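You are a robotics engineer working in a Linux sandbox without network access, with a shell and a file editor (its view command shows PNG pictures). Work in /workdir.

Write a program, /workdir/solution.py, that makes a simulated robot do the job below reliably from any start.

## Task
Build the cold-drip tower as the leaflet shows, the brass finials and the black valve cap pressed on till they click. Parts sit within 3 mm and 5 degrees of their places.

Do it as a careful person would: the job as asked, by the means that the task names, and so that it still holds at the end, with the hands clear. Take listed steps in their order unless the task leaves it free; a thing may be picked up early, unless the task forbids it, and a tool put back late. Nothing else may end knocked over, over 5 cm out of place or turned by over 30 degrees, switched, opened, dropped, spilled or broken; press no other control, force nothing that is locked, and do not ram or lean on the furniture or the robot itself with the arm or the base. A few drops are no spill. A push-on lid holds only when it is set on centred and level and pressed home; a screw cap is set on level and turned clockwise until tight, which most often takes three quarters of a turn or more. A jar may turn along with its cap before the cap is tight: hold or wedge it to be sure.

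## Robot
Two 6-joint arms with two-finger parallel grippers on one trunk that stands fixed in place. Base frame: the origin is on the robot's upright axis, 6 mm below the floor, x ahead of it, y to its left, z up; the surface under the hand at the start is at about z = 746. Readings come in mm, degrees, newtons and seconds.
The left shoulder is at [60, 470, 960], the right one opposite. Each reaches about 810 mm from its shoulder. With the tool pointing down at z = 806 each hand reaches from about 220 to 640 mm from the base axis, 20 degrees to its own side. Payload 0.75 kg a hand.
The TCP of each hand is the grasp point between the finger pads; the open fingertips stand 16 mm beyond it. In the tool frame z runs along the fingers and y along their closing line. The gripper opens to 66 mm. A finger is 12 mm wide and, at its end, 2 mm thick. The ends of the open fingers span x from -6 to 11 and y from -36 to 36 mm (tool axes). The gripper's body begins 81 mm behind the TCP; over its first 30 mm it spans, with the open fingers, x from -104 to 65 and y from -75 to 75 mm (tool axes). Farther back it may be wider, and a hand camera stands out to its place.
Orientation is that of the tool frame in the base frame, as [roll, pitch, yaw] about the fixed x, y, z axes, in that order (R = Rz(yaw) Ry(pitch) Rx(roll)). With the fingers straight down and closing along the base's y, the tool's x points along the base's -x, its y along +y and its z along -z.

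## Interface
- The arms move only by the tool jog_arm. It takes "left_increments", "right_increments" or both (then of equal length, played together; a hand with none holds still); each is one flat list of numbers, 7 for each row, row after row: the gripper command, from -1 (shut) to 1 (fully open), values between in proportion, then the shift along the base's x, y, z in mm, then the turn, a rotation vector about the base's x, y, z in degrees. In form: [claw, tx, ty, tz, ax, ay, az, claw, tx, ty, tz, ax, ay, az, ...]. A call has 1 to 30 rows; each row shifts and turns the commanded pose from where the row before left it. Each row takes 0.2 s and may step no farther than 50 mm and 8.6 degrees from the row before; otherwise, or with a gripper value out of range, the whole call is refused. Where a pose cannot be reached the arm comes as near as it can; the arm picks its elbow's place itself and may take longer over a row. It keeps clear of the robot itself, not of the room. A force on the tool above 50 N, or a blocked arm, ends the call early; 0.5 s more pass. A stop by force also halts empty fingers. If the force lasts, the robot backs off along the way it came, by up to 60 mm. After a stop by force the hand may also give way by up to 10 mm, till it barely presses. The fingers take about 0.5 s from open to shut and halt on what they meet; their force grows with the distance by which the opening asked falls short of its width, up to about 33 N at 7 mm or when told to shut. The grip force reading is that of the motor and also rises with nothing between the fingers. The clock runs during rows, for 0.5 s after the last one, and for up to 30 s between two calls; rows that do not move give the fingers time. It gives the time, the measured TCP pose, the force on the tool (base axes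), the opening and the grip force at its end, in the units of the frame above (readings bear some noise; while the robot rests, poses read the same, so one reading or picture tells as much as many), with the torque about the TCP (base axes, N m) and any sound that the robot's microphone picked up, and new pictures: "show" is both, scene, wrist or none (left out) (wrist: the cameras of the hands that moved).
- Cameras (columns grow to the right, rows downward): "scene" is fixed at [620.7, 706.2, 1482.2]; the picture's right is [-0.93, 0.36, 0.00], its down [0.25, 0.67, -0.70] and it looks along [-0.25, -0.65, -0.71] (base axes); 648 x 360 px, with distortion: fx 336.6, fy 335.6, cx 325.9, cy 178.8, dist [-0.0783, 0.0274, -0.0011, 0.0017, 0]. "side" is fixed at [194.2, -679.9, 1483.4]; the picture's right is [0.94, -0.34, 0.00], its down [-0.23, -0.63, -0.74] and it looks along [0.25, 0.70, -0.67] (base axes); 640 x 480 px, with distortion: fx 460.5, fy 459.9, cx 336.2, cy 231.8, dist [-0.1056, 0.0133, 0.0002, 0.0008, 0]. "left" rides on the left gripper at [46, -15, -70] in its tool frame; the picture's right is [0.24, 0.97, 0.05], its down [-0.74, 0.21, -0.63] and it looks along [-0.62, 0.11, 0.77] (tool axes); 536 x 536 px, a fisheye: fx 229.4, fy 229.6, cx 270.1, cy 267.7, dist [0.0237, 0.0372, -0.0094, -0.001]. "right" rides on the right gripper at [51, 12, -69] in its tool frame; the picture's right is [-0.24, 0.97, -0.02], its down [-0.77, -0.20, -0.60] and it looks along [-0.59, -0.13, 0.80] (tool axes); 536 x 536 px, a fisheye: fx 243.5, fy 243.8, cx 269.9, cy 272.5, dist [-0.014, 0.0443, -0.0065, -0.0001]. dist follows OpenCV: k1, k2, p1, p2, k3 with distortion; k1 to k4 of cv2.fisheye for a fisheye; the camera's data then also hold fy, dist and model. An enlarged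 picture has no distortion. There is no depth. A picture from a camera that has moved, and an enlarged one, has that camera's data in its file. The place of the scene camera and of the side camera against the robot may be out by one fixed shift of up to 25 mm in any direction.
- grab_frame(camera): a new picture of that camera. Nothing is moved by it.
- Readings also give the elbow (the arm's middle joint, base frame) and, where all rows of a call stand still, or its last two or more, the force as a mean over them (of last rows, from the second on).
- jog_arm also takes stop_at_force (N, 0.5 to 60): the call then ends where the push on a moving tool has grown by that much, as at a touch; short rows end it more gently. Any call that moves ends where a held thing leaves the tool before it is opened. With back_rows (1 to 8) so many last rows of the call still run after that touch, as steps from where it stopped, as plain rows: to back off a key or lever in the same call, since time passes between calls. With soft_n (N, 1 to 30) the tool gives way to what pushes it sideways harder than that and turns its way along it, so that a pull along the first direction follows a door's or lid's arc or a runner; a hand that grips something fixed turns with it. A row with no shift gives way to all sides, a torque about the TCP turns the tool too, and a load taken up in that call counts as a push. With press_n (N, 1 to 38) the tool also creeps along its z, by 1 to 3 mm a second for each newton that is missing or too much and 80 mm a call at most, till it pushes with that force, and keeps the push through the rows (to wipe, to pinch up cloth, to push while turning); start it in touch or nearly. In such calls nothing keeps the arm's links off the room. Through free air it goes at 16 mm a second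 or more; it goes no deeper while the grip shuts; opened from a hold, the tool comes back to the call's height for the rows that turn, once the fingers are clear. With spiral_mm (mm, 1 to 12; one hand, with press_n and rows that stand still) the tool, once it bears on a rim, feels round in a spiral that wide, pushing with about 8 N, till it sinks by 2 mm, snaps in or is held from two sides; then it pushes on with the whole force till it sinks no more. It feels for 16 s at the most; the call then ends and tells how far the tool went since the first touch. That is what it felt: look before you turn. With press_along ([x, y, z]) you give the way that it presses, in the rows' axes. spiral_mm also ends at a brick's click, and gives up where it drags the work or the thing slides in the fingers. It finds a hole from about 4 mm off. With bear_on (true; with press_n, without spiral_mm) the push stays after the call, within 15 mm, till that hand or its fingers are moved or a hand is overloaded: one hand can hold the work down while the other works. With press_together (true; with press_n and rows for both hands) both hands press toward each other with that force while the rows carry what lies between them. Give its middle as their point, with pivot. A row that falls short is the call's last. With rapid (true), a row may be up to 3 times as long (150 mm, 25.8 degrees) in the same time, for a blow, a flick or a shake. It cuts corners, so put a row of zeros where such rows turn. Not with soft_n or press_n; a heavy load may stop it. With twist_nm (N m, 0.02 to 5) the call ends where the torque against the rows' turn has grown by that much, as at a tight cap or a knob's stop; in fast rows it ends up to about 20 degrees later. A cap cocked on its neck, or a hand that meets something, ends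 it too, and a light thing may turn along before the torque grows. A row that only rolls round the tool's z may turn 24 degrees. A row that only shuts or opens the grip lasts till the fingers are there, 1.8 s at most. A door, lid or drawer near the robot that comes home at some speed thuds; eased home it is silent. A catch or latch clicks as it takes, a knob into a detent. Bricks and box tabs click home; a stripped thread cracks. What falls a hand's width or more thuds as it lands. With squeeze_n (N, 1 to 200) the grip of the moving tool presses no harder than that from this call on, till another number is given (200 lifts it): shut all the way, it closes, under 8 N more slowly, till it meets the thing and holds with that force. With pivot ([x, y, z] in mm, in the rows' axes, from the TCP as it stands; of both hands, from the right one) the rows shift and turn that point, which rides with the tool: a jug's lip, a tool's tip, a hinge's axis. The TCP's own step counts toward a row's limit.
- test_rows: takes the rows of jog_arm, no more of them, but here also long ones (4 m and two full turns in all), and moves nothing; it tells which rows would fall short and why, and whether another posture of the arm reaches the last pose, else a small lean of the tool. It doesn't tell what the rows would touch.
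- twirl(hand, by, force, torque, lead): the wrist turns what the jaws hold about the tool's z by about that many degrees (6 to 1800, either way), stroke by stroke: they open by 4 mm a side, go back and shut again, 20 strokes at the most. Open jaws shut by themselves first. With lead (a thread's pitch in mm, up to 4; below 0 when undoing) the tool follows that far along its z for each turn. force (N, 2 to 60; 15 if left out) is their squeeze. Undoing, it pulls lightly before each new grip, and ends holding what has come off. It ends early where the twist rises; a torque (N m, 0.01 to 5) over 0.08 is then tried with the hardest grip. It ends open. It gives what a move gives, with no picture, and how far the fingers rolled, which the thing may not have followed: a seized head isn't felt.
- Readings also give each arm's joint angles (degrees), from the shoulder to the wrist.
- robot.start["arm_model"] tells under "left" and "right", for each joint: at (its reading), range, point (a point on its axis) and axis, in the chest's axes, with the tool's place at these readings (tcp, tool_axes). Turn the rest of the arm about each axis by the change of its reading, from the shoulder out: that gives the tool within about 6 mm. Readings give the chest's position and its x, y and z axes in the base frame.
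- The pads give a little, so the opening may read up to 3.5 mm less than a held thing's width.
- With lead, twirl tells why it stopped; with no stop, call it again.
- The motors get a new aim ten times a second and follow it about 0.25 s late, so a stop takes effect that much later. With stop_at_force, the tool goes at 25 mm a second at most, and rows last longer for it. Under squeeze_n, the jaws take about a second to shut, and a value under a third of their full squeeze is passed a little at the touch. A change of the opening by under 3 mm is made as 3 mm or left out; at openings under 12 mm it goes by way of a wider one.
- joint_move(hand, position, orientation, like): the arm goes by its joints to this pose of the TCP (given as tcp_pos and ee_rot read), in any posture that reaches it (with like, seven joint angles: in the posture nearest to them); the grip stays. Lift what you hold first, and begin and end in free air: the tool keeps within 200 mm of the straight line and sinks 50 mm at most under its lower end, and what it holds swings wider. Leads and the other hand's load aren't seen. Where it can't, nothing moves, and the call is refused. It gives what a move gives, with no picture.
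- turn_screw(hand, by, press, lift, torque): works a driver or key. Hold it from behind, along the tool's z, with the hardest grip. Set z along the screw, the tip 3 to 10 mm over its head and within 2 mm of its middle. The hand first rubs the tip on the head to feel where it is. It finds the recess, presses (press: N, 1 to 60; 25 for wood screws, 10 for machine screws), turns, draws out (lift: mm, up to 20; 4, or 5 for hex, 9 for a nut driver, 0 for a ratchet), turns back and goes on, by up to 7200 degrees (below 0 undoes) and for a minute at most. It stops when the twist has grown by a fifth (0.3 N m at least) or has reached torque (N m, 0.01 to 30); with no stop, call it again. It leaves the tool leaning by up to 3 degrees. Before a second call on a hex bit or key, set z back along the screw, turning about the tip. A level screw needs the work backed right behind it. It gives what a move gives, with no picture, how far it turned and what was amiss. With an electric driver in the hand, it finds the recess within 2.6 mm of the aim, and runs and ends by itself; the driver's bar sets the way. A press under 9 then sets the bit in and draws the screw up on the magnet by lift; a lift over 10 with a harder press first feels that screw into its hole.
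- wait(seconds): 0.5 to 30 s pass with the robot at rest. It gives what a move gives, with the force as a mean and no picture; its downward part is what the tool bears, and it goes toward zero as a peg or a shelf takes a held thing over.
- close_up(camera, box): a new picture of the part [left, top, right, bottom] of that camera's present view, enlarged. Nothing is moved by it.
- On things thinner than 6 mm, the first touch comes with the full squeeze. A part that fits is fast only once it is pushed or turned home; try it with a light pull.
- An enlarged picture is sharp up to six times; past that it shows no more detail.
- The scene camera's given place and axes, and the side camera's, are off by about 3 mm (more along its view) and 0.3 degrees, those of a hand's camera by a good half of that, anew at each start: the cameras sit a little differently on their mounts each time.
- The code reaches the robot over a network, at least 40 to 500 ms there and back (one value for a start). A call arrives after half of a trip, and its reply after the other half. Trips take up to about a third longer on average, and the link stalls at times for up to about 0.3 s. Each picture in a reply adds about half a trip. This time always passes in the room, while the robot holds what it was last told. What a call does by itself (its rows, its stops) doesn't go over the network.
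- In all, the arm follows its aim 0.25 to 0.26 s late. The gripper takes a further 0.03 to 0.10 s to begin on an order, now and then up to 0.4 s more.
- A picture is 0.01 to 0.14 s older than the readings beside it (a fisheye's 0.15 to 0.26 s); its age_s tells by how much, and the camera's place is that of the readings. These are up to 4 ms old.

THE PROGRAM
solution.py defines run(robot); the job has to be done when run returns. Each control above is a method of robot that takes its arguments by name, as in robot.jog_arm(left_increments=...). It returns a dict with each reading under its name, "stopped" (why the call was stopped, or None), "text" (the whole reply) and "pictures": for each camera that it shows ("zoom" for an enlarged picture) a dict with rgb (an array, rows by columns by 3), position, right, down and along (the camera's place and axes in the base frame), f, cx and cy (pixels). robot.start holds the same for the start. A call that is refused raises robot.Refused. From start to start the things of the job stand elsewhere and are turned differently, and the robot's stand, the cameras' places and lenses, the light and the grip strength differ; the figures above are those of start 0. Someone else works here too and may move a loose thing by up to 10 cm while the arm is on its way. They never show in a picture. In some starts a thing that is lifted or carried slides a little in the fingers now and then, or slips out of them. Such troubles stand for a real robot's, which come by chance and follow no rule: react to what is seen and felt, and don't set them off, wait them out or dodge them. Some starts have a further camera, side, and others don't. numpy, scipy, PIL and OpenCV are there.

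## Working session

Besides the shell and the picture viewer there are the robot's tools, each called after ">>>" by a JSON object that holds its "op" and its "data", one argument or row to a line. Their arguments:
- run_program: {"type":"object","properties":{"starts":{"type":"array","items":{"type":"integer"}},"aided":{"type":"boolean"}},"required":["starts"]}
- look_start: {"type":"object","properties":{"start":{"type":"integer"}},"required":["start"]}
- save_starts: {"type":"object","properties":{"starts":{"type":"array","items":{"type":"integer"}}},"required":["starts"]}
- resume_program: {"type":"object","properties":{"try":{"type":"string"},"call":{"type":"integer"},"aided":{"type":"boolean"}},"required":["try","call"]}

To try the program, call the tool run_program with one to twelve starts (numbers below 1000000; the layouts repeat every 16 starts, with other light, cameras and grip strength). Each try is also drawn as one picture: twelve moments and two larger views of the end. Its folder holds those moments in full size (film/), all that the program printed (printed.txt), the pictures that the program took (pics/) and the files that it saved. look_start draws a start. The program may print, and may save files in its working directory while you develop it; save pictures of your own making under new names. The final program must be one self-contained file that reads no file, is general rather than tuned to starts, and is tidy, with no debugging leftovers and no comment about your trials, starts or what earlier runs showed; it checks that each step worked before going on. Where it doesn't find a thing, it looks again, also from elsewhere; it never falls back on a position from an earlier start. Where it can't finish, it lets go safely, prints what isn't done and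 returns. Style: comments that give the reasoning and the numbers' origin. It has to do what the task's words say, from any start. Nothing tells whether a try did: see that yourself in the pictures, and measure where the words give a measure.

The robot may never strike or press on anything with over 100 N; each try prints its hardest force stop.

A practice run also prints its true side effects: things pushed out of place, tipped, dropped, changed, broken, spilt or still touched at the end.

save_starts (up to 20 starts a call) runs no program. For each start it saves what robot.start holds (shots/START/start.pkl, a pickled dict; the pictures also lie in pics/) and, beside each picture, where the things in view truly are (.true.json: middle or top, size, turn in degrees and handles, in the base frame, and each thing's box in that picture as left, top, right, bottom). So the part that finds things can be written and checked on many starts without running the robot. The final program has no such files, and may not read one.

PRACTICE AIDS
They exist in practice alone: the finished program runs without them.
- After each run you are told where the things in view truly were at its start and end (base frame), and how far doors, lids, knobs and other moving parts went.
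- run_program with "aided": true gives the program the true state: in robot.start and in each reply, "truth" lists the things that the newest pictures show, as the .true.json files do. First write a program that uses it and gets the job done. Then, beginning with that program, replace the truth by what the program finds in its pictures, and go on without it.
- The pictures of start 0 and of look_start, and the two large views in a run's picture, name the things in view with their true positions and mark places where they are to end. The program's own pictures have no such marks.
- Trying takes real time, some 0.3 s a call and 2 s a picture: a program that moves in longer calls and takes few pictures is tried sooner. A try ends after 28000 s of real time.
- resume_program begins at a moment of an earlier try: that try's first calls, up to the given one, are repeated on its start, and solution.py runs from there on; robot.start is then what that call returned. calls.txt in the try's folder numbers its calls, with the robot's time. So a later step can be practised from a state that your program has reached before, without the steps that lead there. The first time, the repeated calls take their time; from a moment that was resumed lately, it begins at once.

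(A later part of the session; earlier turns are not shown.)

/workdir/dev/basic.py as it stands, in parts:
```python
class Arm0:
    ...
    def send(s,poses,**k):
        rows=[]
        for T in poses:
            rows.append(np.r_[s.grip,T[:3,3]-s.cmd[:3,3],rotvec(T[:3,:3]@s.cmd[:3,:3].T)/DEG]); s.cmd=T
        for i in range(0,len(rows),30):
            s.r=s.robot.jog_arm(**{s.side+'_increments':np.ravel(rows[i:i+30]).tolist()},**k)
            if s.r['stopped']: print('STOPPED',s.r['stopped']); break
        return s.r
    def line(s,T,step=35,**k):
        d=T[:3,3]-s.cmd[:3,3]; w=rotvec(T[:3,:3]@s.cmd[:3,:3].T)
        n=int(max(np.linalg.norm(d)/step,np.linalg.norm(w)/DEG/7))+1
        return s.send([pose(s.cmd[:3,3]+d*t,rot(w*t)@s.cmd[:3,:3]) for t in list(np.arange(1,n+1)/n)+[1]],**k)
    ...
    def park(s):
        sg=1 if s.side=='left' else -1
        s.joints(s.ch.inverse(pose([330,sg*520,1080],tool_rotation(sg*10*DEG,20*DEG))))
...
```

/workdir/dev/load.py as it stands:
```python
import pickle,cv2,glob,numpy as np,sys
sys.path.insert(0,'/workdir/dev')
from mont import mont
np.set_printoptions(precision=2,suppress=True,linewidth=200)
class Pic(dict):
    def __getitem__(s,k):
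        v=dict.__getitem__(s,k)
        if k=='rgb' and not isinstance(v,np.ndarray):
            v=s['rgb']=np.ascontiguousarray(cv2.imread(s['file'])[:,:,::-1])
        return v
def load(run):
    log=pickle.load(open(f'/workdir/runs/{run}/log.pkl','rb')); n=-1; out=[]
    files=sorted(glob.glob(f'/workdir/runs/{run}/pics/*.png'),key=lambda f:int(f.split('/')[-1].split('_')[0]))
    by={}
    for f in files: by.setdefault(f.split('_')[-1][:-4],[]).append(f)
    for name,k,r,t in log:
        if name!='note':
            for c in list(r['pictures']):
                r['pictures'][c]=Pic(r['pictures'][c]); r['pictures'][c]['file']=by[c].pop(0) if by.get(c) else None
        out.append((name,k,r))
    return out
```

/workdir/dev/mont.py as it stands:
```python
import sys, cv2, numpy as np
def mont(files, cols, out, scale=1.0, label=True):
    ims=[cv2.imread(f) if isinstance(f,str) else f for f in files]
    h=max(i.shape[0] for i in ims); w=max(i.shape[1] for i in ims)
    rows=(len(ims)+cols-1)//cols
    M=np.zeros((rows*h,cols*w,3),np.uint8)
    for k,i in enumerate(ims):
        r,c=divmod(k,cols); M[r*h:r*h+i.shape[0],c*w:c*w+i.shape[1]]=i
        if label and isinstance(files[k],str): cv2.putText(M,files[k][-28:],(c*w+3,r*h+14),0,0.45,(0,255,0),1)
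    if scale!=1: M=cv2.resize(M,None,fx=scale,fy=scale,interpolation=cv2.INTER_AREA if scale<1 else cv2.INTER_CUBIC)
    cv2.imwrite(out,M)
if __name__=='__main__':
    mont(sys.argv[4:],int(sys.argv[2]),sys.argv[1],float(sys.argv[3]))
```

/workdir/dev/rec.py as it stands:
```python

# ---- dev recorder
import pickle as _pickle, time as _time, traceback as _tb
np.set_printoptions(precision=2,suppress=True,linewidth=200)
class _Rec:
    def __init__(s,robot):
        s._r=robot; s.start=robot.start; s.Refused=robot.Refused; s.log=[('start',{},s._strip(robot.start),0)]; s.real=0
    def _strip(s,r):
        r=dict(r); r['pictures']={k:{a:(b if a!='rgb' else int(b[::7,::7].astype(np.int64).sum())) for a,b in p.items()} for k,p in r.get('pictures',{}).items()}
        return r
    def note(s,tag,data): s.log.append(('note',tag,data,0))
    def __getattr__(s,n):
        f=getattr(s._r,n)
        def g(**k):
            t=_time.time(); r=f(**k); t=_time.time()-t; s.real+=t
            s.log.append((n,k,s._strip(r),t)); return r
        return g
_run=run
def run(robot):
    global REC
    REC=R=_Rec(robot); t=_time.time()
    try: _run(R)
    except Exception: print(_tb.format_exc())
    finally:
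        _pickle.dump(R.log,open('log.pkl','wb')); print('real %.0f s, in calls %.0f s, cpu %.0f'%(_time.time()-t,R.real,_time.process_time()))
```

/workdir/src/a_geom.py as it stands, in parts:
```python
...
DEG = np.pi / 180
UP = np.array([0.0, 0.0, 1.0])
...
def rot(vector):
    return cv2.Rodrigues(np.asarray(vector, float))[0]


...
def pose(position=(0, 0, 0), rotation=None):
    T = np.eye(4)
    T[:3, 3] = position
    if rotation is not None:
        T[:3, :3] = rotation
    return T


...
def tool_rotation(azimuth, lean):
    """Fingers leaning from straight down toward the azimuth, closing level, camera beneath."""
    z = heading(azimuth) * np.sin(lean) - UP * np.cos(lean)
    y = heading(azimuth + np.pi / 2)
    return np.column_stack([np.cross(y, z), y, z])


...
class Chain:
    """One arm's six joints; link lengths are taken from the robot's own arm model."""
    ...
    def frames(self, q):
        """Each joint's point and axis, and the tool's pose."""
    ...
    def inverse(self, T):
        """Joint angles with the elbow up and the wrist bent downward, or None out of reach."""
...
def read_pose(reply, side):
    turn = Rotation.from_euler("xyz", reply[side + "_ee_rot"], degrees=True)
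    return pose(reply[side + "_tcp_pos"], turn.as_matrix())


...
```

View /workdir/start0/pics/000_side.png

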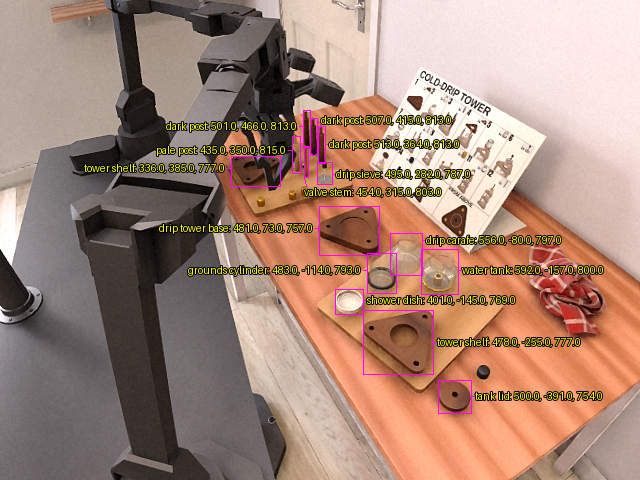

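```bash
cd /workdir && ls out shots/0 shots/0/pics runs/008_start5 && python3 -c "
import pickle,json
s=pickle.load(open('shots/0/start.pkl','rb'))
print(s.keys()); print(s['text'][:1500])
print(json.load(open('shots/0/pics/000_side.true.json')))
"; cat dev/t6.py
```

```text
out:
m.png
m2.png

runs/008_start5:
calls.txt
film
film.png
log.pkl
pics
printed.txt
solution.py

shots/0:
pics
start.pkl

shots/0/pics:
000_left.json
000_left.png
000_left.true.json
000_right.json
000_right.png
000_right.true.json
000_scene.json
000_scene.png
000_scene.true.json
000_side.json
000_side.png
000_side.true.json
dict_keys(['stopped', 'text', 'time', 'left_tcp_pos', 'left_ee_rot', 'left_ft_force', 'left_torque', 'left_grip_width', 'left_finger_force', 'left_joint angles', 'left_elbow', 'right_tcp_pos', 'right_ee_rot', 'right_ft_force', 'right_torque', 'right_grip_width', 'right_finger_force', 'right_joint angles', 'right_elbow', 'chest position', 'chest axes', 'pictures', 'arm_model'])
time: 0.0
left_tcp_pos: [319.5, 151.3, 1033.2]
left_ee_rot: [179.2, -0.6, 179.8]
left_ft_force: [-0.3, -0.1, -0.4]
left_torque: [-0.04, 0.04, 0.01]
left_grip_width: 66.0
left_finger_force: 0.1
left_joint angles: [50.9, 10.8, 0.0, 81.3, 0.0, 88.9, 50.6]
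left_elbow: [132.0, 381.0, 1244.0]
right_tcp_pos: [273.0, -93.0, 1083.6]
right_ee_rot: [-179.1, -0.4, -179.8]
right_ft_force: [0.4, -0.1, -0.5]
right_torque: [-0.01, 0.01, 0.01]
right_grip_width: 66.0
right_finger_force: 0.1
right_joint angles: [60.5, 16.3, 0.0, 63.7, 0.0, 101.1, 60.2]
right_elbow: [129.9, -347.3, 1231.0]
chest position: [-0.2, -0.1, 960.0]
chest axes: [[1.0, 0.0, 0.0], [0.0, 1.0, 0.0], [0.0, 0.0, 1.0]]
{'time_s': 0.0, 'things': [{'name': 'drip tower base', 'centre': [481.0, 73.0, 757.0], 'size': [154.0, 140.0, 22.0], 'yaw': 71.0, 'tilt': 0, 'foot_top_z': [746.0, 768.0], 'box': [319, 206, 379, 255]}, {'name': 'dark post', 'centre': [501.0, 466.0, 813.0], 'size': [18.0, 18.0, 125.0], 'yaw': 48.0, 'tilt': 0, 'foot_top_z': [750.0, 875.0], 'box': [303, 110, 310, 147]}, {'name': 'pale post', 'centre': [427.0, 460.0, 815.0], 'size': [18.0, 18.0, 108.0], 'yaw': 156.0, 'tilt': 0, 'foot_top_z': [761.0, 869.0]}, {'name': 'dark post', 'centre': [507.0, 415.0, 813.0], 'size': [18.0, 18.0, 125.0], 'yaw': -68.0, 'tilt': 0, 'foot_top_z': [750.0, 875.0], 'box': [310, 118, 317, 155]}, {'name': 'pale post', 'centre': [443.0, 390.0, 815.0], 'size': [18.0, 18.0, 108.0], 'yaw': 86.0, 'tilt': 0, 'foot_top_z': [761.0, 869.0]}, {'name': 'dark post', 'centre': [513.0, 364.0, 813.0], 'size': [18.0, 18.0, 125.0], 'yaw': 170.0, 'tilt': 0, 'foot_top_z': [750.0, 875.0], 'box': [318, 126, 325, 163]}, {'name': 'pale post', 'centre': [435.0, 350.0, 815.0], 'size': [18.0, 18.0, 108.0], 'yaw': -112.0, 'tilt': 0, 'foot_top_z': [761.0, 869.0], 'box': [292, 136, 300, 173]}, {'name': 'tower shelf', 'centre': [336.0, 385.0, 777.0], 'size': [138.0, 123.0, 9.0], 'yaw': -83.0, 'tilt': 0, 'foot_top_z': [772.0, 781.0], 'box': [231, 156, 280, 186]}, {'name': 'tower shelf', 'centre': [478.0, -255.0,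 777.0], 'size': [138.0, 123.0, 9.0], 'yaw': -66.0, 'tilt': 0, 'foot_top_z': [772.0, 781.0], 'box': [363, 310, 433, 374]}, {'name': 'drip carafe', 'centre': [556.0, -80.0, 797.0], 'size': [67.0, 67.0, 72.0], 'yaw': -130.0, 'tilt': 0, 'foot_top_z': [761.0, 833.0], 'box': [390, 233, 422, 275]}, {'name': 'grounds cylinder', 'centre': [483.0, -114.0, 793.0], 'size': [60.0, 60.0, 65.0], 'yaw': -163.0, 'tilt': 0, 'foot_top_z': [761.0, 826.0], 'box': [367, 253, 396, 293]}, {'name': 'drip sieve', 'centre': [495.0, 282.0, 787.0], 'size': [44.0, 44.0, 53.0], 'yaw': -176.0, 'tilt': 0, 'foot_top_z': [761.0, 814.0], 'box': [317, 162, 332, 184]}, {'name': 'shower dish', 'centre': [401.0, -145.0, 769.0], 'size': [54.0, 54.0, 17.0], 'yaw': 62.0, 'tilt': 0, 'foot_top_z': [761.0, 778.0], 'box': [335, 289, 363, 314]}, {'name': 'water tank', 'centre': [592.0, -157.0, 800.0], 'size': [70.0, 69.0, 79.0], 'yaw': 13.0, 'tilt': 0, 'foot_top_z': [761.0, 840.0], 'box': [421, 249, 458, 294]}, {'name': 'valve stem', 'centre': [454.0, 315.0, 803.0], 'size': [9.0, 9.0, 104.0], 'yaw': 12.0, 'tilt': 0, 'foot_top_z': [751.0, 855.0], 'box': [304, 146, 308, 177]}, {'name': 'tank lid', 'centre': [500.0, -391.0, 754.0], 'size': [54.0, 54.0, 16.0], 'yaw': 46.0, 'tilt': 0, 'foot_top_z': [746.0, 762.0], 'box': [438, 380, 471, 413]}]}
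exec(open('dev/fit0.py').read())
RES=pickle.load(open('dev/hand005.pkl','rb'))
def cols(ch,T,sg):
    q=ch.inverse(T); P,A,F=ch.frames(q); R=F[:3,:3]; p=F[:3,3]
    J=np.array([np.r_[R.T@np.cross(a,p-o),R.T@a] for o,a in zip(P,A)]).T
    ms=[(0.8,(P[1]+2*P[2])/3,1),(0.75,(P[2]+P[3])/2+ (P[3]-P[2])*.1,2),(0.75,P[3]+R[:,2]*90-R[:,0]*8,5)]
    tau=np.array([sum(A[j]@np.cross(c-P[j],-UP*m*9.81) for m,c,k in ms if k>=j) for j in range(6)])/1000
    B=np.array([np.r_[R.T@e,0,0,0] for e in np.eye(3)]+[np.r_[R.T@np.cross(e,p-P[0]),R.T@e]*DEG for e in np.eye(3)]).T
    return dict(off=J*DEG,mount=np.diag([1,1,1,DEG,DEG,DEG]),sag=(J*tau*DEG)[:,1:5],base=B,
      ln=np.array([np.r_[R.T@unit(P[2]-P[1]),0,0,0],np.r_[R.T@A[3],0,0,0]]).T,gain=J*(q-[0,.2,1.5,0,1.3,0])*DEG,quad=J*(q-[0,.2,1.5,0,1.3,0])**2*DEG,
      lash=(J*np.tanh(tau/[1,1,1,.05,.05,.005])*DEG)[:,[3,5]],dirn=J*sg*DEG)
PR=dict(off=2,mount=np.r_[2,2,2,.3,.3,.3],sag=1,base=np.r_[3,3,3,.5,.5,.5],ln=2,gain=1,quad=1,lash=.5,dirn=.5)
for key,L in RES.items():
    ch=Chain(load(f'005_start{key[0]}')[0][2],key[1]); Q=np.array([ch.inverse(a[0]) for a in L]); SG=np.sign(np.diff(Q,axis=0,prepend=Q[:1]))
    D=[(cols(ch,a[0],sg),a[1],np.linalg.inv(np.linalg.inv(a[2])*4+np.diag([.3,.3,.3,.001,.001,.001])**2)) for a,sg in zip(L,SG) if a[3][0,1]<.52 and np.sqrt(np.diag(np.linalg.inv(a[2])))[:3].max()<.5]
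    print('==',key,len(D))
    for use in (['off','mount'],['off','mount','sag'],['off','mount','sag','base'],['off','mount','sag','ln'],['off','mount','sag','gain'],['off','mount','sag','lash'],['off','mount','sag','dirn'],list(PR)):
        pr=np.concatenate([np.ones(D[0][0][u].shape[1])*PR[u] for u in use]); w=np.ones(len(D)); AA=[np.hstack([c[u] for u in use]) for c,_,_ in D]
        for it in range(5):
            H=np.diag(1/pr**2)+sum(wi*A.T@W@A for A,(c,x,W),wi in zip(AA,D,w)); b=sum(wi*A.T@W@x for A,(c,x,W),wi in zip(AA,D,w)); th=np.linalg.solve(H,b)
            r=np.array([x-A@th for A,(c,x,W) in zip(AA,D)]); chi=np.array([e@d[2]@e for e,d in zip(r,D)]); w=1/(1+chi/(3*np.median(chi)))
        mad=np.median(np.abs(r),0)*1.48; print(use[-1] if len(use)<6 else 'all','chi %.1f'%np.median(chi),mad[:3],mad[3:]/DEG, th if len(use)==3 else th[16:] if len(use)==4 else '')
```

```bash
cd /workdir && cat > dev/x_press.py <<'EOF'
def run(robot):
    A={k:Arm0(robot,k) for k in('left','right')}
    A['right'].park(); a=A['left']
    def sync(T):
        a.r=robot.joint_move(hand='left',position=T[:3,3].tolist(),orientation=Rotation.from_matrix(T[:3,:3]).as_euler('xyz',degrees=True).tolist()); a.cmd=T.copy()
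    def q_(): return a.ch.inverse(read_pose(a.r,'left'))
    def err(): return (q_()-a.ch.inverse(a.cmd))/DEG
    base=np.array([t for t in robot.start['truth'] if 'base' in t['name']][0]['centre']); az=np.arctan2(base[1]-470,base[0]-60)
    Rz=rot([0,0,-az]); R=tool_rotation(az,35*DEG)
    def txt(r): print([l for l in r['text'].split('\n') if not l.startswith(('left_','right_','chest'))], r['stopped'])
    def rep(tag):
        r=a.r=robot.wait(seconds=0.6); f=r['left_mean force']
        print(tag,'cmd',a.cmd[:3,3],'d',Rz@(r['left_tcp_pos']-a.cmd[:3,3]),'F',Rz@f,'err',err())
    sync(pose([*base[:2],930],R)); a.grip=-1; a.line(pose([*base[:2],820],R)); rep('start')
    for i in range(14):
        a.line(pose(-UP*10)@a.cmd,step=3); rep('down')
        if a.r['left_mean force'][2]>30 or a.r['stopped']: break
    a.line(pose([*base[:2],830],R)); rep('up')
    r=a.line(pose(-UP*100)@a.cmd,step=4,stop_at_force=6); txt(r); rep('stop')
    a.line(pose(UP*50)@a.cmd); rep('up')
    sync(pose([*base[:2],850],R)); rep('sync')
    a.line(pose([*base[:2],800],R)); rep('low')
    r=a.send([a.cmd]*15,press_n=10,press_along=[0,0,-1]); txt(r); print(r['left_tcp_pos'],r['left_ft_force']); rep('press10')
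    r=a.send([a.cmd]*25,press_n=30,press_along=[0,0,-1]); txt(r); print(r['left_tcp_pos'],r['left_ft_force']); rep('press30')
    r=a.send([a.cmd]*5,press_n=10,press_along=[0,0,-1],spiral_mm=3); txt(r); print(r['left_tcp_pos'],r['left_ft_force']); rep('spiral')
    print([t for t in robot.grab_frame(camera='scene')['truth'] if 'base' in t['name']])
    a.line(pose([0,110,-3])@a.cmd,step=5); rep('drag')
    a.line(pose(UP*80)@a.cmd); rep('up')
    print([t for t in robot.grab_frame(camera='scene')['truth'] if 'base' in t['name']])
EOF
cat src/a_geom.py dev/basic.py dev/x_press.py dev/rec.py > solution.py
```

```text
(no output)
```

>>> {"op": "run_program", "data": {
  "starts": [0,5],
  "aided": true
}}

```text
start 0: the program ran to its end; ended at 81 s after 43 calls; force stops 0; side effects: none; picture: runs/009_start0/film.png
truly, at the start (base frame, mm): drip tower base middle [481.0, 73.0, 757.0], turned 71.0 degrees; dark post middle [501.0, 466.0, 813.0], turned 48.0 degrees; pale post middle [427.0, 460.0, 815.0], turned 156.0 degrees; dark post middle [507.0, 415.0, 813.0], turned -68.0 degrees; pale post middle [443.0, 390.0, 815.0], turned 86.0 degrees; dark post middle [513.0, 364.0, 813.0], turned 170.0 degrees; pale post middle [435.0, 350.0, 815.0], turned -112.0 degrees; tower shelf middle [336.0, 385.0, 777.0], turned -83.0 degrees; tower shelf middle [478.0, -255.0, 777.0], turned -66.0 degrees; drip carafe middle [556.0, -80.0, 797.0], turned -130.0 degrees; grounds cylinder middle [483.0, -114.0, 793.0], turned -163.0 degrees; drip sieve middle [495.0, 282.0, 787.0], turned -176.0 degrees; shower dish middle [401.0, -145.0, 769.0], turned 62.0 degrees; water tank middle [592.0, -157.0, 800.0], turned 13.0 degrees; valve stem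 middle [454.0, 315.0, 803.0], turned 12.0 degrees; tank lid middle [500.0, -391.0, 754.0], turned 46.0 degrees
truly, at the end (base frame, mm): drip tower base middle [466.0, 143.0, 757.0], turned 50.0 degrees; dark post middle [501.0, 466.0, 813.0], turned 48.0 degrees; pale post middle [427.0, 460.0, 815.0], turned 156.0 degrees; dark post middle [507.0, 415.0, 813.0], turned -68.0 degrees; pale post middle [443.0, 390.0, 815.0], turned 86.0 degrees; dark post middle [513.0, 364.0, 813.0], turned 170.0 degrees; pale post middle [435.0, 350.0, 815.0], turned -112.0 degrees; tower shelf middle [336.0, 385.0, 777.0], turned -83.0 degrees; tower shelf middle [478.0, -255.0, 777.0], turned -66.0 degrees; drip carafe middle [556.0, -80.0, 797.0], turned -130.0 degrees; grounds cylinder middle [483.0, -114.0, 793.0], turned -163.0 degrees; drip sieve middle [495.0, 282.0, 787.0], turned -176.0 degrees; shower dish middle [401.0, -145.0, 769.0], turned 62.0 degrees; water tank middle [592.0, -157.0, 800.0], turned 13.0 degrees; valve stem middle [454.0, 315.0, 803.0], turned 12.0 degrees; tank lid middle [500.0, -391.0, 754.0], turned 46.0 degrees
 -0.02]
up cmd [481.  73. 830.] d [ -6.66  -0.37 -22.1 ] F [ 3.66  0.13 -2.84] err [-0.05  2.01  0.37  0.12 -0.18 -0.17]
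STOPPED stopped in row 14 (left hand): the force on the tool changed by as much as was asked; the commanded pose now lies on the row's line, as far along as the tool got
['time: 46.0', "left joints allow a turn about the tool's z of: [170.0, -180.0]", "stopped in row 14 (left hand): the force on the tool changed by as much as was asked; the commanded pose now lies on the row's line, as far along as the tool got"] stopped in row 14 (left hand): the force on the tool changed by as much as was asked; the commanded pose now lies on the row's line, as far along as the tool got
stop cmd [481.  73. 730.] d [-0.58 -0.41 54.2 ] F [ 1.56 -0.46  2.14] err [-0.01 -7.38  1.52 -0.37  5.86  0.33]
up cmd [481.  73. 780.] d [-4.69 -0.71 40.7 ] F [ 0.24 -0.08 -2.63] err [-0.05 -5.32 -0.22 -0.18  7.24  0.12]
sync cmd [481.  73. 850.] d [ -7.79  -0.2  -24.4 ] F [ 2.14  0.33 -2.7 ] err [ 0.02  2.09  0.52 -0.29  0.09  0.43]
low cmd [481.  73. 800.] d [-2.06 -0.43 -4.3 ] F [0.95 0.19 1.42] err [-0.03  0.37 -0.06 -0.1   0.5   0.13]
['time: 58.5', "left joints allow a turn about the tool's z of: [180.0, -170.0]"] None
[482.1, 71.5, 784.0] [-2.9, 2.1, 11.1]
press10 cmd [481.  73. 800.] d [  1.83  -0.34 -16.  ] F [-3.3  -0.24 10.99] err [-0.05  2.18 -0.17  0.18 -2.51 -0.23]
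['time: 65.6', "left joints allow a turn about the tool's z of: [180.0, -180.0]"] None
[496.0, 59.0, 783.4] [-8.0, 8.5, 33.8]
press30 cmd [481.  73. 800.] d [ 20.52   0.11 -16.6 ] F [-12.48   0.32  34.08] err [ 0.    4.35 -1.93  0.12 -7.72  0.1 ]
['time: 69.0', "left joints allow a turn about the tool's z of: [180.0, -180.0]", 'the left tool went since the first touch: [-6.1, 6.7, 0.2]'] None
[489.0, 64.9, 783.8] [-5.0, 3.5, 16.4]
spiral cmd [481.  73. 800.] d [ 11.38  -0.4  -16.2 ] F [-6.54 -0.69 16.91] err [-0.03  3.39 -1.95 -0.15 -3.24  0.19]
[{'name': 'drip tower base', 'centre': [475.0, 85.0, 757.0], 'size': [154.0, 140.0, 22.0], 'yaw': 62.0, 'tilt': 0, 'foot_top_z': [746.0, 768.0]}]
drag cmd [481. 183. 797.] d [ 21.42 -19.8  -12.2 ] F [ 7.27 -4.58 13.8 ] err [ -2.6    3.89  -2.96 -21.37  -1.87  21.57]
up cmd [481. 183. 877.] d [ -3.37  -1.67 -48.8 ] F [ 0.53  0.22 -2.75] err [-0.12  5.91  0.75 -5.06 -3.91  5.38]
[{'name': 'drip tower base', 'centre': [466.0, 143.0, 757.0], 'size': [154.0, 140.0, 22.0], 'yaw': 50.0, 'tilt': 0, 'foot_top_z': [746.0, 768.0]}]
real 79 s, in calls 79 s, cpu 0

start 5: the program ran to its end; ended at 79 s after 41 calls; force stops 0; side effects: none; picture: runs/009_start5/film.png
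truly, at the start (base frame, mm): drip tower base middle [467.0, -9.0, 762.0], turned -71.0 degrees; dark post middle [533.0, 367.0, 823.0], turned -117.0 degrees; pale post middle [467.0, 338.0, 825.0], turned -44.0 degrees; dark post middle [544.0, 313.0, 823.0], turned 16.0 degrees; pale post middle [477.0, 286.0, 825.0], turned -99.0 degrees; dark post middle [556.0, 258.0, 823.0], turned 9.0 degrees; pale post middle [479.0, 250.0, 825.0], turned 142.0 degrees; tower shelf middle [378.0, 278.0, 781.0], turned -166.0 degrees; tower shelf middle [383.0, -340.0, 783.0], turned -90.0 degrees; drip carafe middle [564.0, -179.0, 805.0], turned -131.0 degrees; grounds cylinder middle [469.0, -183.0, 801.0], turned -97.0 degrees; drip sieve middle [566.0, 167.0, 795.0], turned 16.0 degrees; shower dish middle [358.0, -165.0, 775.0], turned 127.0 degrees; water tank middle [535.0, -293.0, 809.0], turned -7.0 degrees; valve stem middle [496.0, 199.0, 812.0], turned -156.0 degrees; tank lid middle [553.0, -499.0, 758.0], turned -51.0 degrees
truly, at the end (base frame, mm): drip tower base middle [473.0, 39.0, 762.0], turned -76.0 degrees; dark post middle [539.0, 386.0, 823.0], turned -122.0 degrees; pale post middle [471.0, 363.0, 825.0], turned -48.0 degrees; dark post middle [546.0, 331.0, 823.0], turned 12.0 degrees; pale post middle [477.0, 309.0, 825.0], turned -104.0 degrees; dark post middle [553.0, 275.0, 823.0], turned 4.0 degrees; pale post middle [475.0, 274.0, 825.0], turned 138.0 degrees; tower shelf middle [378.0, 312.0, 781.0], turned -170.0 degrees; tower shelf middle [383.0, -340.0, 783.0], turned -90.0 degrees; drip carafe middle [564.0, -179.0, 805.0], turned -131.0 degrees; grounds cylinder middle [469.0, -183.0, 801.0], turned -97.0 degrees; drip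 sieve middle [556.0, 184.0, 795.0], turned 11.0 degrees; shower dish middle [358.0, -165.0, 775.0], turned 127.0 degrees; water tank middle [535.0, -293.0, 809.0], turned -7.0 degrees; valve stem middle [486.0, 228.0, 811.0], turned -161.0 degrees; tank lid middle [553.0, -499.0, 758.0], turned -51.0 degrees
-0.43]
up cmd [467.  -9. 830.] d [ -8.5   -0.12 -24.4 ] F [ 5.82  0.41 -2.71] err [-0.04  1.73  0.98  0.23 -0.41 -0.37]
STOPPED stopped in row 12 (left hand): the force on the tool changed by as much as was asked; the commanded pose now lies on the row's line, as far along as the tool got
['time: 39.5', "left joints allow a turn about the tool's z of: [170.0, -170.0]", "stopped in row 12 (left hand): the force on the tool changed by as much as was asked; the commanded pose now lies on the row's line, as far along as the tool got"] stopped in row 12 (left hand): the force on the tool changed by as much as was asked; the commanded pose now lies on the row's line, as far along as the tool got
stop cmd [467.  -9. 730.] d [-4.5  -0.51 58.4 ] F [ 2.26 -0.38  0.48] err [-0.07 -7.67  1.9   0.16  6.97 -0.24]
up cmd [467.  -9. 780.] d [-8.2  -0.38 42.4 ] F [-0.02  0.01 -2.71] err [-0.09 -5.1  -0.56  0.35  8.76 -0.42]
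sync cmd [467.  -9. 850.] d [ -7.62  -0.48 -27.2 ] F [ 3.75 -0.04 -2.06] err [-0.1   2.22  0.36  0.36  0.32 -0.44]
low cmd [467.  -9. 800.] d [-2.87 -0.45 -5.3 ] F [1.16 0.05 1.58] err [-0.06  0.28  0.31  0.15  0.11 -0.23]
['time: 51.7', "left joints allow a turn about the tool's z of: [170.0, -170.0]"] None
[466.1, -8.8, 787.8] [-4.7, 4.7, 11.0]
press10 cmd [467.  -9. 800.] d [ -0.74  -0.56 -12.2 ] F [-6.33  0.5  11.42] err [-0.07  1.24  0.24  0.18 -1.48 -0.27]
['time: 58.7', "left joints allow a turn about the tool's z of: [170.0, -170.0]"] None
[476.4, -20.5, 787.4] [-13.1, 17.6, 33.8]
press30 cmd [467.  -9. 800.] d [ 14.85  -0.28 -12.6 ] F [-21.26   0.4   33.1 ] err [-0.04  3.01 -1.35  0.19 -5.77 -0.25]
['time: 67.2', "left joints allow a turn about the tool's z of: [170.0, -170.0]", 'the left tool went since the first touch: [-5.6, 6.9, 0.2]'] None
[470.0, -13.8, 788.4] [4.1, -5.4, 8.3]
spiral cmd [467.  -9. 800.] d [  5.6   -0.82 -11.6 ] F [ 5.83 -1.02  8.11] err [-0.04  1.97 -0.82 -0.31 -2.34  0.3 ]
[{'name': 'drip tower base', 'centre': [479.0, -25.0, 762.0], 'size': [169.0, 153.0, 24.0], 'yaw': -77.0, 'tilt': 0, 'foot_top_z': [750.0, 774.0]}]
drag cmd [467. 101. 797.] d [ 12.99 -29.8   -6.7 ] F [ 7.92 -6.37  8.76] err [-3.24  2.01 -1.41 -5.77 -2.03  5.41]
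up cmd [467. 101. 877.] d [ -8.88   3.61 -42.3 ] F [-0.24  0.37 -3.05] err [ 0.65  4.04  1.5  -2.7  -2.57  3.2 ]
[{'name': 'drip tower base', 'centre': [473.0, 39.0, 762.0], 'size': [169.0, 153.0, 24.0], 'yaw': -76.0, 'tilt': 0, 'foot_top_z': [750.0, 774.0]}]
real 112 s, in calls 112 s, cpu 0
```

```bash
cd /workdir && head -12 runs/009_start0/printed.txt; head -12 runs/009_start5/printed.txt
```

```text
start cmd [481.  73. 820.] d [-2.5 -0.7 -3.9] F [ 0.6  -0.63  1.39] err [ 0.02  0.2   0.27 -0.84  0.14  0.89]
down cmd [481.  73. 810.] d [-2.57 -0.63 -4.5 ] F [0.4  0.04 1.53] err [ 0.03  0.29  0.19 -0.92  0.22  0.97]
down cmd [481.  73. 800.] d [-2.57 -0.91 -5.1 ] F [-0.01 -0.01  1.46] err [-0.01  0.39  0.09 -0.91  0.32  0.94]
down cmd [481.  73. 790.] d [-2.29 -0.78 -4.2 ] F [0.4  0.02 1.62] err [ 0.01  0.31  0.07 -1.03  0.32  1.07]
down cmd [481.  73. 780.] d [ 0.55 -0.58  3.9 ] F [-4.28  0.1  10.77] err [-0.02 -0.48  0.2  -0.57 -0.12  0.44]
down cmd [481.  73. 770.] d [ 5.43 -0.51 13.9 ] F [-6.88  0.3  17.88] err [-0.01 -1.25 -0.13 -0.64 -0.22  0.53]
down cmd [481.  73. 760.] d [ 9.9  -0.29 23.6 ] F [-8.72  0.11 23.4 ] err [ 0.   -2.05 -0.37 -0.52 -0.28  0.49]
down cmd [481.  73. 750.] d [15.06 -0.23 33.4 ] F [-10.34   0.37  27.94] err [ 0.01 -2.77 -0.7  -0.62 -0.42  0.6 ]
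down cmd [481.  73. 740.] d [20.01 -0.23 43.5 ] F [-10.92   0.73  32.44] err [-0.02 -3.58 -0.93 -0.08 -0.59 -0.02]
up cmd [481.  73. 830.] d [ -6.66  -0.37 -22.1 ] F [ 3.66  0.13 -2.84] err [-0.05  2.01  0.37  0.12 -0.18 -0.17]
STOPPED stopped in row 14 (left hand): the force on the tool changed by as much as was asked; the commanded pose now lies on the row's line, as far along as the tool got
['time: 46.0', "left joints allow a turn about the tool's z of: [170.0, -180.0]", "stopped in row 14 (left hand): the force on the tool changed by as much as was asked; the commanded pose now lies on the row's line, as far along as the tool got"] stopped in row 14 (left hand): the force on the tool changed by as much as was asked; the commanded pose now lies on the row's line, as far along as the tool got
start cmd [467.  -9. 820.] d [-4.02  0.53 -5.5 ] F [1.2  0.2  1.73] err [ 0.06  0.1   0.67 -0.09  0.03 -0.15]
down cmd [467.  -9. 810.] d [-4.99  0.3  -8.2 ] F [-2.45 -0.11  1.42] err [ 0.04  0.39  0.49 -0.07  0.43 -0.19]
down cmd [467.  -9. 800.] d [ -5.92   0.44 -10.6 ] F [-4.61  0.1   1.55] err [ 0.05  0.63  0.36 -0.1   0.7  -0.16]
down cmd [467.  -9. 790.] d [-3.43  0.29 -1.9 ] F [-9.63 -0.34 10.1 ] err [ 0.03 -0.16  0.4  -0.07  0.56 -0.2 ]
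down cmd [467.  -9. 780.] d [0.74 0.56 7.9 ] F [-10.8    0.15  15.8 ] err [ 0.03 -0.92  0.31  0.19  0.11 -0.27]
down cmd [467.  -9. 770.] d [ 4.64  0.52 17.7 ] F [-14.2    0.55  21.61] err [ 0.05 -1.66  0.05 -0.    0.1   0.  ]
down cmd [467.  -9. 760.] d [ 8.32  0.68 27.7 ] F [-18.23   0.53  26.83] err [ 0.03 -2.48 -0.07  0.35  0.05 -0.34]
down cmd [467.  -9. 750.] d [13.01  0.49 37.8 ] F [-19.63   0.72  31.12] err [ 0.   -3.19 -0.31  0.41 -0.19 -0.43]
up cmd [467.  -9. 830.] d [ -8.5   -0.12 -24.4 ] F [ 5.82  0.41 -2.71] err [-0.04  1.73  0.98  0.23 -0.41 -0.37]
STOPPED stopped in row 12 (left hand): the force on the tool changed by as much as was asked; the commanded pose now lies on the row's line, as far along as the tool got
['time: 39.5', "left joints allow a turn about the tool's z of: [170.0, -170.0]", "stopped in row 12 (left hand): the force on the tool changed by as much as was asked; the commanded pose now lies on the row's line, as far along as the tool got"] stopped in row 12 (left hand): the force on the tool changed by as much as was asked; the commanded pose now lies on the row's line, as far along as the tool got
stop cmd [467.  -9. 730.] d [-4.5  -0.51 58.4 ] F [ 2.26 -0.38  0.48] err [-0.07 -7.67  1.9   0.16  6.97 -0.24]
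```

View /workdir/runs/009_start5/film.png

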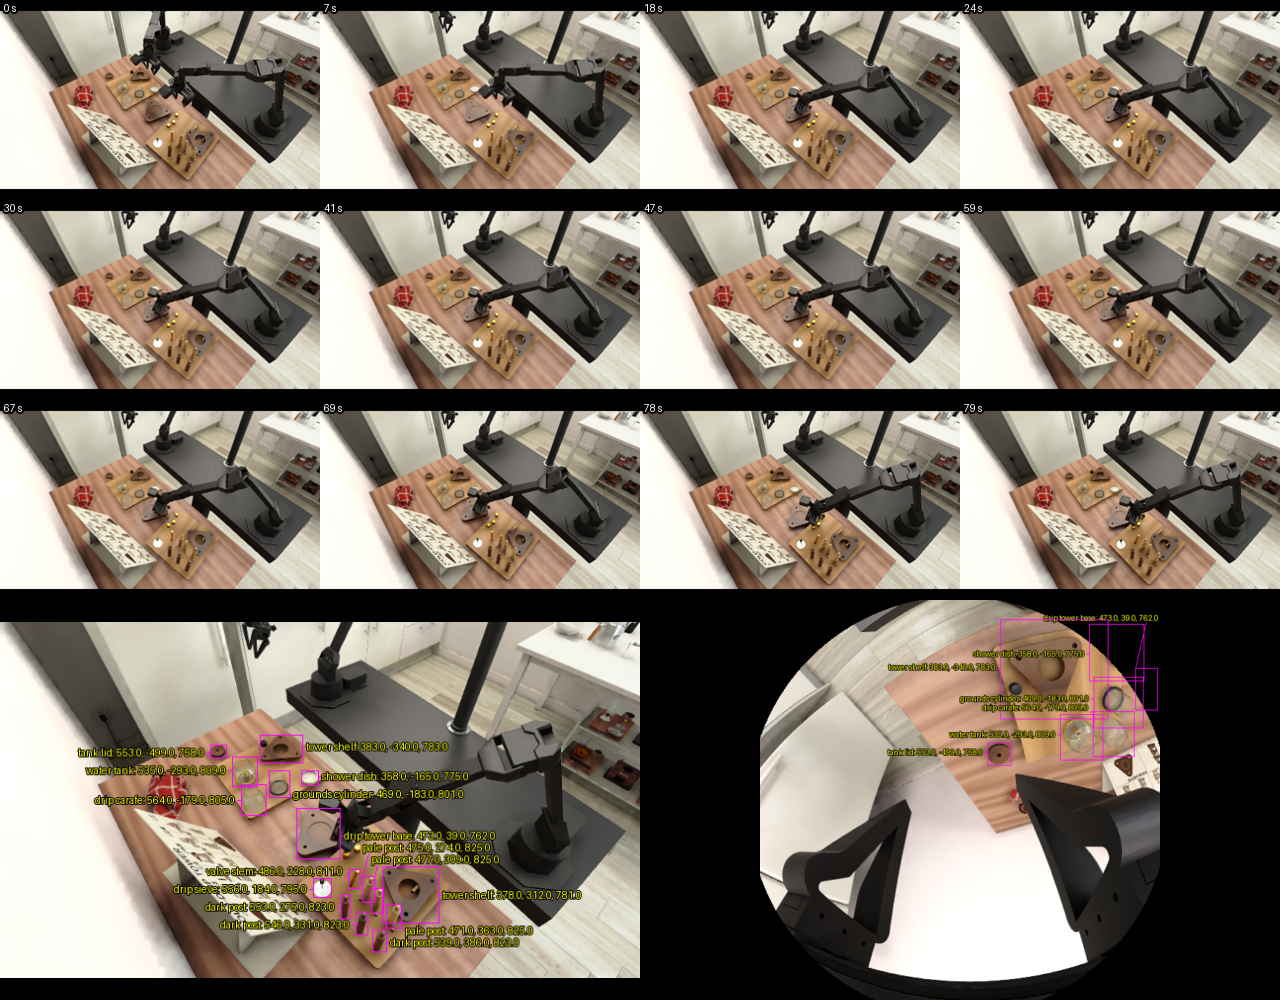

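```bash
cd /workdir
cat > dev/t10.py <<'EOF'
exec(open('/workdir/src/a_geom.py').read())
import sys; sys.path.insert(0,'/workdir/dev')
from load import *
for run in ('009_start0','009_start5'):
    L=load(run); ch=Chain(L[0][2],'left'); cmd=None; E=[];Ta=[]
    for n,k,r in L:
        if n=='joint_move': cmd=pose(k['position'],Rotation.from_euler('xyz',k['orientation'],degrees=True).as_matrix())
        if n=='jog_arm' and cmd is not None and 'left_increments' in k:
            if r['stopped']: break
            for row in np.reshape(k['left_increments'],(-1,7)): cmd=pose(cmd[:3,3]+row[1:4],rot(row[4:]*DEG)@cmd[:3,:3])
        if n=='wait' and cmd is not None:
            q=ch.inverse(read_pose(r,'left')); P,Ax,F=ch.frames(q); f=np.array(r['left_mean force'])
            tau=np.array([x@(np.cross(F[:3,3]-o,f)/1000+r['left_torque']) for o,x in zip(P,Ax)])
            e=(q-ch.inverse(cmd))/DEG; print(q/DEG,e,tau); E.append(e);Ta.append(tau)
    E=np.array(E);Ta=np.array(Ta)
    for j in range(6): print(j,np.polyfit(Ta[:,j],E[:,j],1))
print(L[3][2]['text'])
EOF
python3 dev/t10.py; cat dev/t8.py
```

```text
[-43.3   36.52  91.41  -0.84  17.67   0.89] [ 0.02  0.2   0.27 -0.84  0.14  0.89] [-0.38 -0.78 -0.59  0.02 -0.14  0.05]
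[-43.29  37.79  91.45  -0.92  16.47   0.97] [ 0.03  0.29  0.19 -0.92  0.22  0.97] [ 0.01 -0.86 -0.59  0.01 -0.15  0.01]
[-43.33  39.1   91.4   -0.91  15.31   0.94] [-0.01  0.39  0.09 -0.91  0.32  0.94] [ 0.01 -0.78 -0.44 -0.03 -0.11 -0.02]
[-43.31  40.26  91.37  -1.03  14.07   1.07] [ 0.01  0.31  0.07 -1.03  0.32  1.07] [ 0.01 -0.92 -0.61 -0.02 -0.16 -0.01]
[-43.34  40.73  91.44  -0.57  12.43   0.44] [-0.02 -0.48  0.2  -0.57 -0.12  0.44] [ 0.07 -5.33 -1.93 -0.02 -0.39 -0.02]
[-43.33  41.26  90.97  -0.64  11.17   0.53] [-0.01 -1.25 -0.13 -0.64 -0.22  0.53] [ 0.2  -9.1  -3.48 -0.   -0.89 -0.02]
[-43.32  41.79  90.53  -0.52   9.98   0.49] [ 0.   -2.05 -0.37 -0.52 -0.28  0.49] [  0.07 -12.07  -4.75   0.    -1.32  -0.  ]
[-43.31  42.42  89.93  -0.62   8.75   0.6 ] [ 0.01 -2.77 -0.7  -0.62 -0.42  0.6 ] [  0.24 -14.62  -5.86  -0.02  -1.76  -0.03]
[-43.34  42.99  89.38  -0.08   7.53  -0.02] [-0.02 -3.58 -0.93 -0.08 -0.59 -0.02] [  0.45 -17.37  -7.37  -0.01  -2.39  -0.03]
[-43.37  37.19  91.33   0.12  18.68  -0.17] [-0.05  2.01  0.37  0.12 -0.18 -0.17] [ 0.07  0.97 -0.42  0.04 -0.41  0.02]
0 [-0.04 -0.  ]
1 [0.25 0.81]
2 [0.16 0.32]
3 [ 7.81 -0.57]
4 [0.36 0.2 ]
5 [1.04 0.58]
[-49.58  44.63  75.72  -0.09  25.45  -0.15] [ 0.06  0.1   0.67 -0.09  0.03 -0.15] [ 0.14 -1.16 -0.93 -0.01 -0.3  -0.02]
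[-49.61  45.97  75.67  -0.07  24.66  -0.19] [ 0.04  0.39  0.49 -0.07  0.43 -0.19] [-0.11 -0.42  0.35  0.06  0.33  0.06]
[-49.59  47.3   75.6   -0.1   23.8   -0.16] [ 0.05  0.63  0.36 -0.1   0.7  -0.16] [ 0.05 -0.1   1.04  0.03  0.68  0.02]
[-49.61  47.62  75.63  -0.07  22.54  -0.2 ] [ 0.03 -0.16  0.4  -0.07  0.56 -0.2 ] [-0.2  -4.44 -0.27  0.    0.67  0.01]
[-49.62  48.02  75.46   0.19  21.02  -0.27] [ 0.03 -0.92  0.31  0.19  0.11 -0.27] [ 0.13 -7.82 -1.98 -0.03  0.19 -0.04]
[-49.6   48.47  75.05  -0.    19.98   0.  ] [ 0.05 -1.66  0.05 -0.    0.1   0.  ] [  0.37 -10.96  -3.07   0.04  -0.02  -0.  ]
[-49.62  48.87  74.72   0.35  18.92  -0.34] [ 0.03 -2.48 -0.07  0.35  0.05 -0.34] [  0.33 -13.62  -3.73   0.08  -0.05   0.04]
[-49.64  49.4   74.18   0.41  17.72  -0.43] [ 0.   -3.19 -0.31  0.41 -0.19 -0.43] [  0.49 -16.32  -5.08   0.06  -0.56   0.  ]
[-49.69  45.25  75.84   0.23  26.22  -0.37] [-0.04  1.73  0.98  0.23 -0.41 -0.37] [ 0.25  0.67 -1.    0.03 -0.8  -0.  ]
0 [-0.05  0.04]
1 [0.24 0.83]
2 [0.14 0.55]
3 [2.13 0.03]
4 [0.67 0.14]
5 [-0.16 -0.23]
time: 10.2
left_tcp_pos: [463.7, -4.1, 918.2]
left_ee_rot: [-179.7, 33.2, 131.0]
left_ft_force: [-3.0, 4.8, -0.2]
left_torque: [0.01, 0.1, 0.04]
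left_grip_width: 66.1
left_finger_force: 0.0
left_joint angles: [49.6, 36.1, 0.0, 69.7, 0.0, 40.9, 0.4]
left_elbow: [205.9, 299.1, 1167.0]
right_tcp_pos: [331.6, -517.6, 1082.9]
right_ee_rot: [179.2, 19.8, 170.2]
right_ft_force: [2.0, -0.5, 1.8]
right_torque: [0.05, 0.12, 0.0]
right_grip_width: 66.1
right_finger_force: 0.1
right_joint angles: [-10.7, -28.6, 0.0, 115.0, 1.2, 73.9, -1.2]
right_elbow: [-30.0, -453.0, 1251.9]
chest position: [0.1, -0.1, 960.0]
chest axes: [[1.0, 0.0, 0.0], [0.0, 1.0, 0.0], [0.0, 0.0, 1.0]]
exec(open('dev/fit0.py').read())
for run,side in (('005_start0','left'),('005_start0','right'),('005_start16','left'),('006_start0','left')):
    log=load(run); ch=Chain(log[0][2],side); cmd=read_pose(log[0][2],side); R=[]; prev=ch.inverse(cmd)
    for n,k,r in log:
        if n=='jog_arm' and side+'_increments' in k:
            for row in np.reshape(k[side+'_increments'],(-1,7)): cmd=pose(cmd[:3,3]+row[1:4],rot(row[4:]*DEG)@cmd[:3,:3])
            q=ch.inverse(read_pose(r,side)); c=ch.inverse(cmd); P,A,F=ch.frames(q)
            tau=np.array([a@(np.cross(F[:3,3]-o,r[side+'_ft_force'])/1000+r[side+'_torque']) for o,a in zip(P,A)])
            ms=[(0.8,(P[1]+2*P[2])/3,1),(0.75,(P[2]+P[3])/2+ (P[3]-P[2])*.1,2),(0.75,P[3]+F[:3,2]*90-F[:3,0]*8,5)]
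            g=np.array([sum(A[j]@np.cross(cc-P[j],-UP*m*9.81) for m,cc,kk in ms if kk>=j) for j in range(6)])/1000
            R.append((q-c,tau,c-prev,g)); prev=c
    R=np.array(R); print(run,side)
    for j in range(6):
        e,t,d,g=R[:,:,j].T; A=np.column_stack([t,g,1+0*g]); x=np.linalg.lstsq(A,e/DEG,rcond=1e-6)[0]
        m=np.abs(d)>2.5*DEG; B=np.column_stack([np.sign(d),g,1+0*g,np.sign(d)*np.abs(g)])[m]; y=np.linalg.lstsq(B,e[m]/DEG,rcond=1e-6)[0] if m.sum()>6 else np.zeros(4)
        print(j,'err(deg)= [tau,g,1]',x,'res %.2f'%(e/DEG-A@x).std(),'kp %.0f'%(57.3/x[0]),' | [dir,g,1,dir|g|]',y,'res %.2f'%((e[m]/DEG-B@y).std()),'g range',g.min().round(1),g.max().round(1))
```

```bash
cd /workdir && python3 -c "
import pickle,numpy as np
np.set_printoptions(precision=2,suppress=True)
for i in list(range(0,32))+[1000,50001,700002,900003]:
    s=pickle.load(open(f'shots/{i}/start.pkl','rb')); p=s['pictures']
    print(i,[(k,np.round(p[k]['position']).astype(int).tolist(),round(p[k]['f']),p[k]['rgb'].shape[:2]) for k in ('scene','side') if k in p],p['left']['rgb'].shape[:2],round(p['left']['f']))
"; python3 dev/mont.py out/m.png 4 0.6 $(for i in $(seq 0 15); do echo shots/$i/pics/000_scene.png; done)
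```

```text
0 [('scene', [621, 706, 1482], 337, (360, 648)), ('side', [194, -680, 1483], 460, (480, 640))] (536, 536) 229
1 [('scene', [143, 668, 1780], 471, (360, 648)), ('side', [-188, -538, 2059], 598, (480, 640))] (536, 536) 218
2 [('scene', [133, 528, 1666], 328, (360, 648)), ('side', [815, 567, 1574], 448, (480, 640))] (536, 536) 236
3 [('scene', [241, 1046, 1560], 473, (360, 648)), ('side', [848, 557, 1384], 472, (480, 640))] (536, 536) 226
4 [('scene', [147, 871, 1602], 360, (360, 648)), ('side', [798, 909, 1536], 576, (480, 640))] (536, 536) 232
5 [('scene', [758, 474, 1601], 330, (360, 648)), ('side', [244, -926, 1912], 561, (480, 640))] (536, 536) 235
6 [('scene', [835, 904, 1492], 464, (360, 648)), ('side', [36, -905, 1146], 586, (480, 640))] (536, 536) 242
7 [('scene', [516, 642, 1504], 343, (360, 648)), ('side', [-145, 675, 1814], 575, (480, 640))] (536, 536) 221
8 [('scene', [280, -729, 1394], 346, (360, 648)), ('side', [145, 787, 1393], 586, (480, 640))] (536, 536) 226
9 [('scene', [407, -743, 1866], 423, (360, 648)), ('side', [-37, 748, 1866], 546, (480, 640))] (536, 536) 217
10 [('scene', [787, 1148, 1787], 473, (360, 648)), ('side', [82, 811, 1569], 440, (480, 640))] (536, 536) 224
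11 [('scene', [-262, -381, 1415], 469, (360, 648)), ('side', [312, 748, 1758], 488, (480, 640))] (536, 536) 224
12 [('scene', [-79, 1010, 1849], 464, (360, 648)), ('side', [740, 1058, 1849], 598, (480, 640))] (536, 536) 230
13 [('scene', [276, 793, 1366], 376, (360, 648)), ('side', [-349, -406, 1369], 604, (480, 640))] (536, 536) 229
14 [('scene', [147, 743, 1428], 384, (360, 648)), ('side', [752, 673, 1428], 496, (480, 640))] (536, 536) 216
15 [('scene', [775, 498, 1648], 361, (360, 648)), ('side', [31, 723, 1924], 582, (480, 640))] (536, 536) 253
16 [('scene', [609, 941, 1761], 454, (360, 648)), ('side', [-134, -767, 1761], 604, (480, 640))] (536, 536) 218
17 [('scene', [355, 943, 1558], 459, (360, 648)), ('side', [-406, 1764, 2303], 586, (480, 640))] (536, 536) 234
18 [('scene', [241, 635, 1619], 320, (360, 648)), ('side', [759, -400, 1661], 414, (480, 640))] (536, 536) 240
19 [('scene', [184, 708, 1750], 422, (360, 648)), ('side', [-186, -358, 1706], 472, (480, 640))] (536, 536) 236
20 [('scene', [247, 942, 1554], 464, (360, 648)), ('side', [-549, -634, 1605], 598, (480, 640))] (536, 536) 229
21 [('scene', [397, -903, 1416], 314, (360, 648)), ('side', [393, 1024, 1595], 580, (480, 640))] (536, 536) 231
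22 [('scene', [122, 1116, 1823], 473, (360, 648)), ('side', [844, 809, 1604], 499, (480, 640))] (536, 536) 229
23 [('scene', [112, -862, 1377], 457, (360, 648)), ('side', [672, 689, 1376], 480, (480, 640))] (536, 536) 225
24 [('scene', [173, -729, 1363], 395, (360, 648)), ('side', [793, -676, 1858], 547, (480, 640))] (536, 536) 238
25 [('scene', [-8, 640, 1948], 428, (360, 648)), ('side', [462, -645, 1948], 551, (480, 640))] (536, 536) 224
26 [('scene', [279, 815, 1644], 434, (360, 648)), ('side', [59, -687, 1486], 482, (480, 640))] (536, 536) 248
27 [('scene', [220, 760, 1727], 401, (360, 648)), ('side', [44, 1198, 2309], 616, (480, 640))] (536, 536) 223
28 [('scene', [445, -834, 1522], 296, (360, 648)), ('side', [-459, 1760, 2230], 586, (480, 640))] (536, 536) 240
29 [('scene', [417, 607, 1606], 346, (360, 648)), ('side', [622, -834, 1866], 534, (480, 640))] (536, 536) 219
30 [('scene', [284, 789, 1394], 376, (360, 648)), ('side', [727, -704, 1479], 440, (480, 640))] (536, 536) 248
31 [('scene', [6, 784, 1869], 451, (360, 648)), ('side', [250, -612, 1553], 476, (480, 640))] (536, 536) 223
1000 [('scene', [277, -758, 1342], 358, (360, 648)), ('side', [757, -448, 1575], 419, (480, 640))] (536, 536) 225
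50001 [('scene', [71, 822, 1624], 342, (360, 648)), ('side', [821, 1174, 1731], 592, (480, 640))] (536, 536) 236
700002 [('scene', [70, 971, 1735], 459, (360, 648)), ('side', [711, 695, 1512], 452, (480, 640))] (536, 536) 241
900003 [('scene', [-342, -739, 1814], 464, (360, 648)), ('side', [887, 684, 1611], 588, (480, 640))] (536, 536) 218
```

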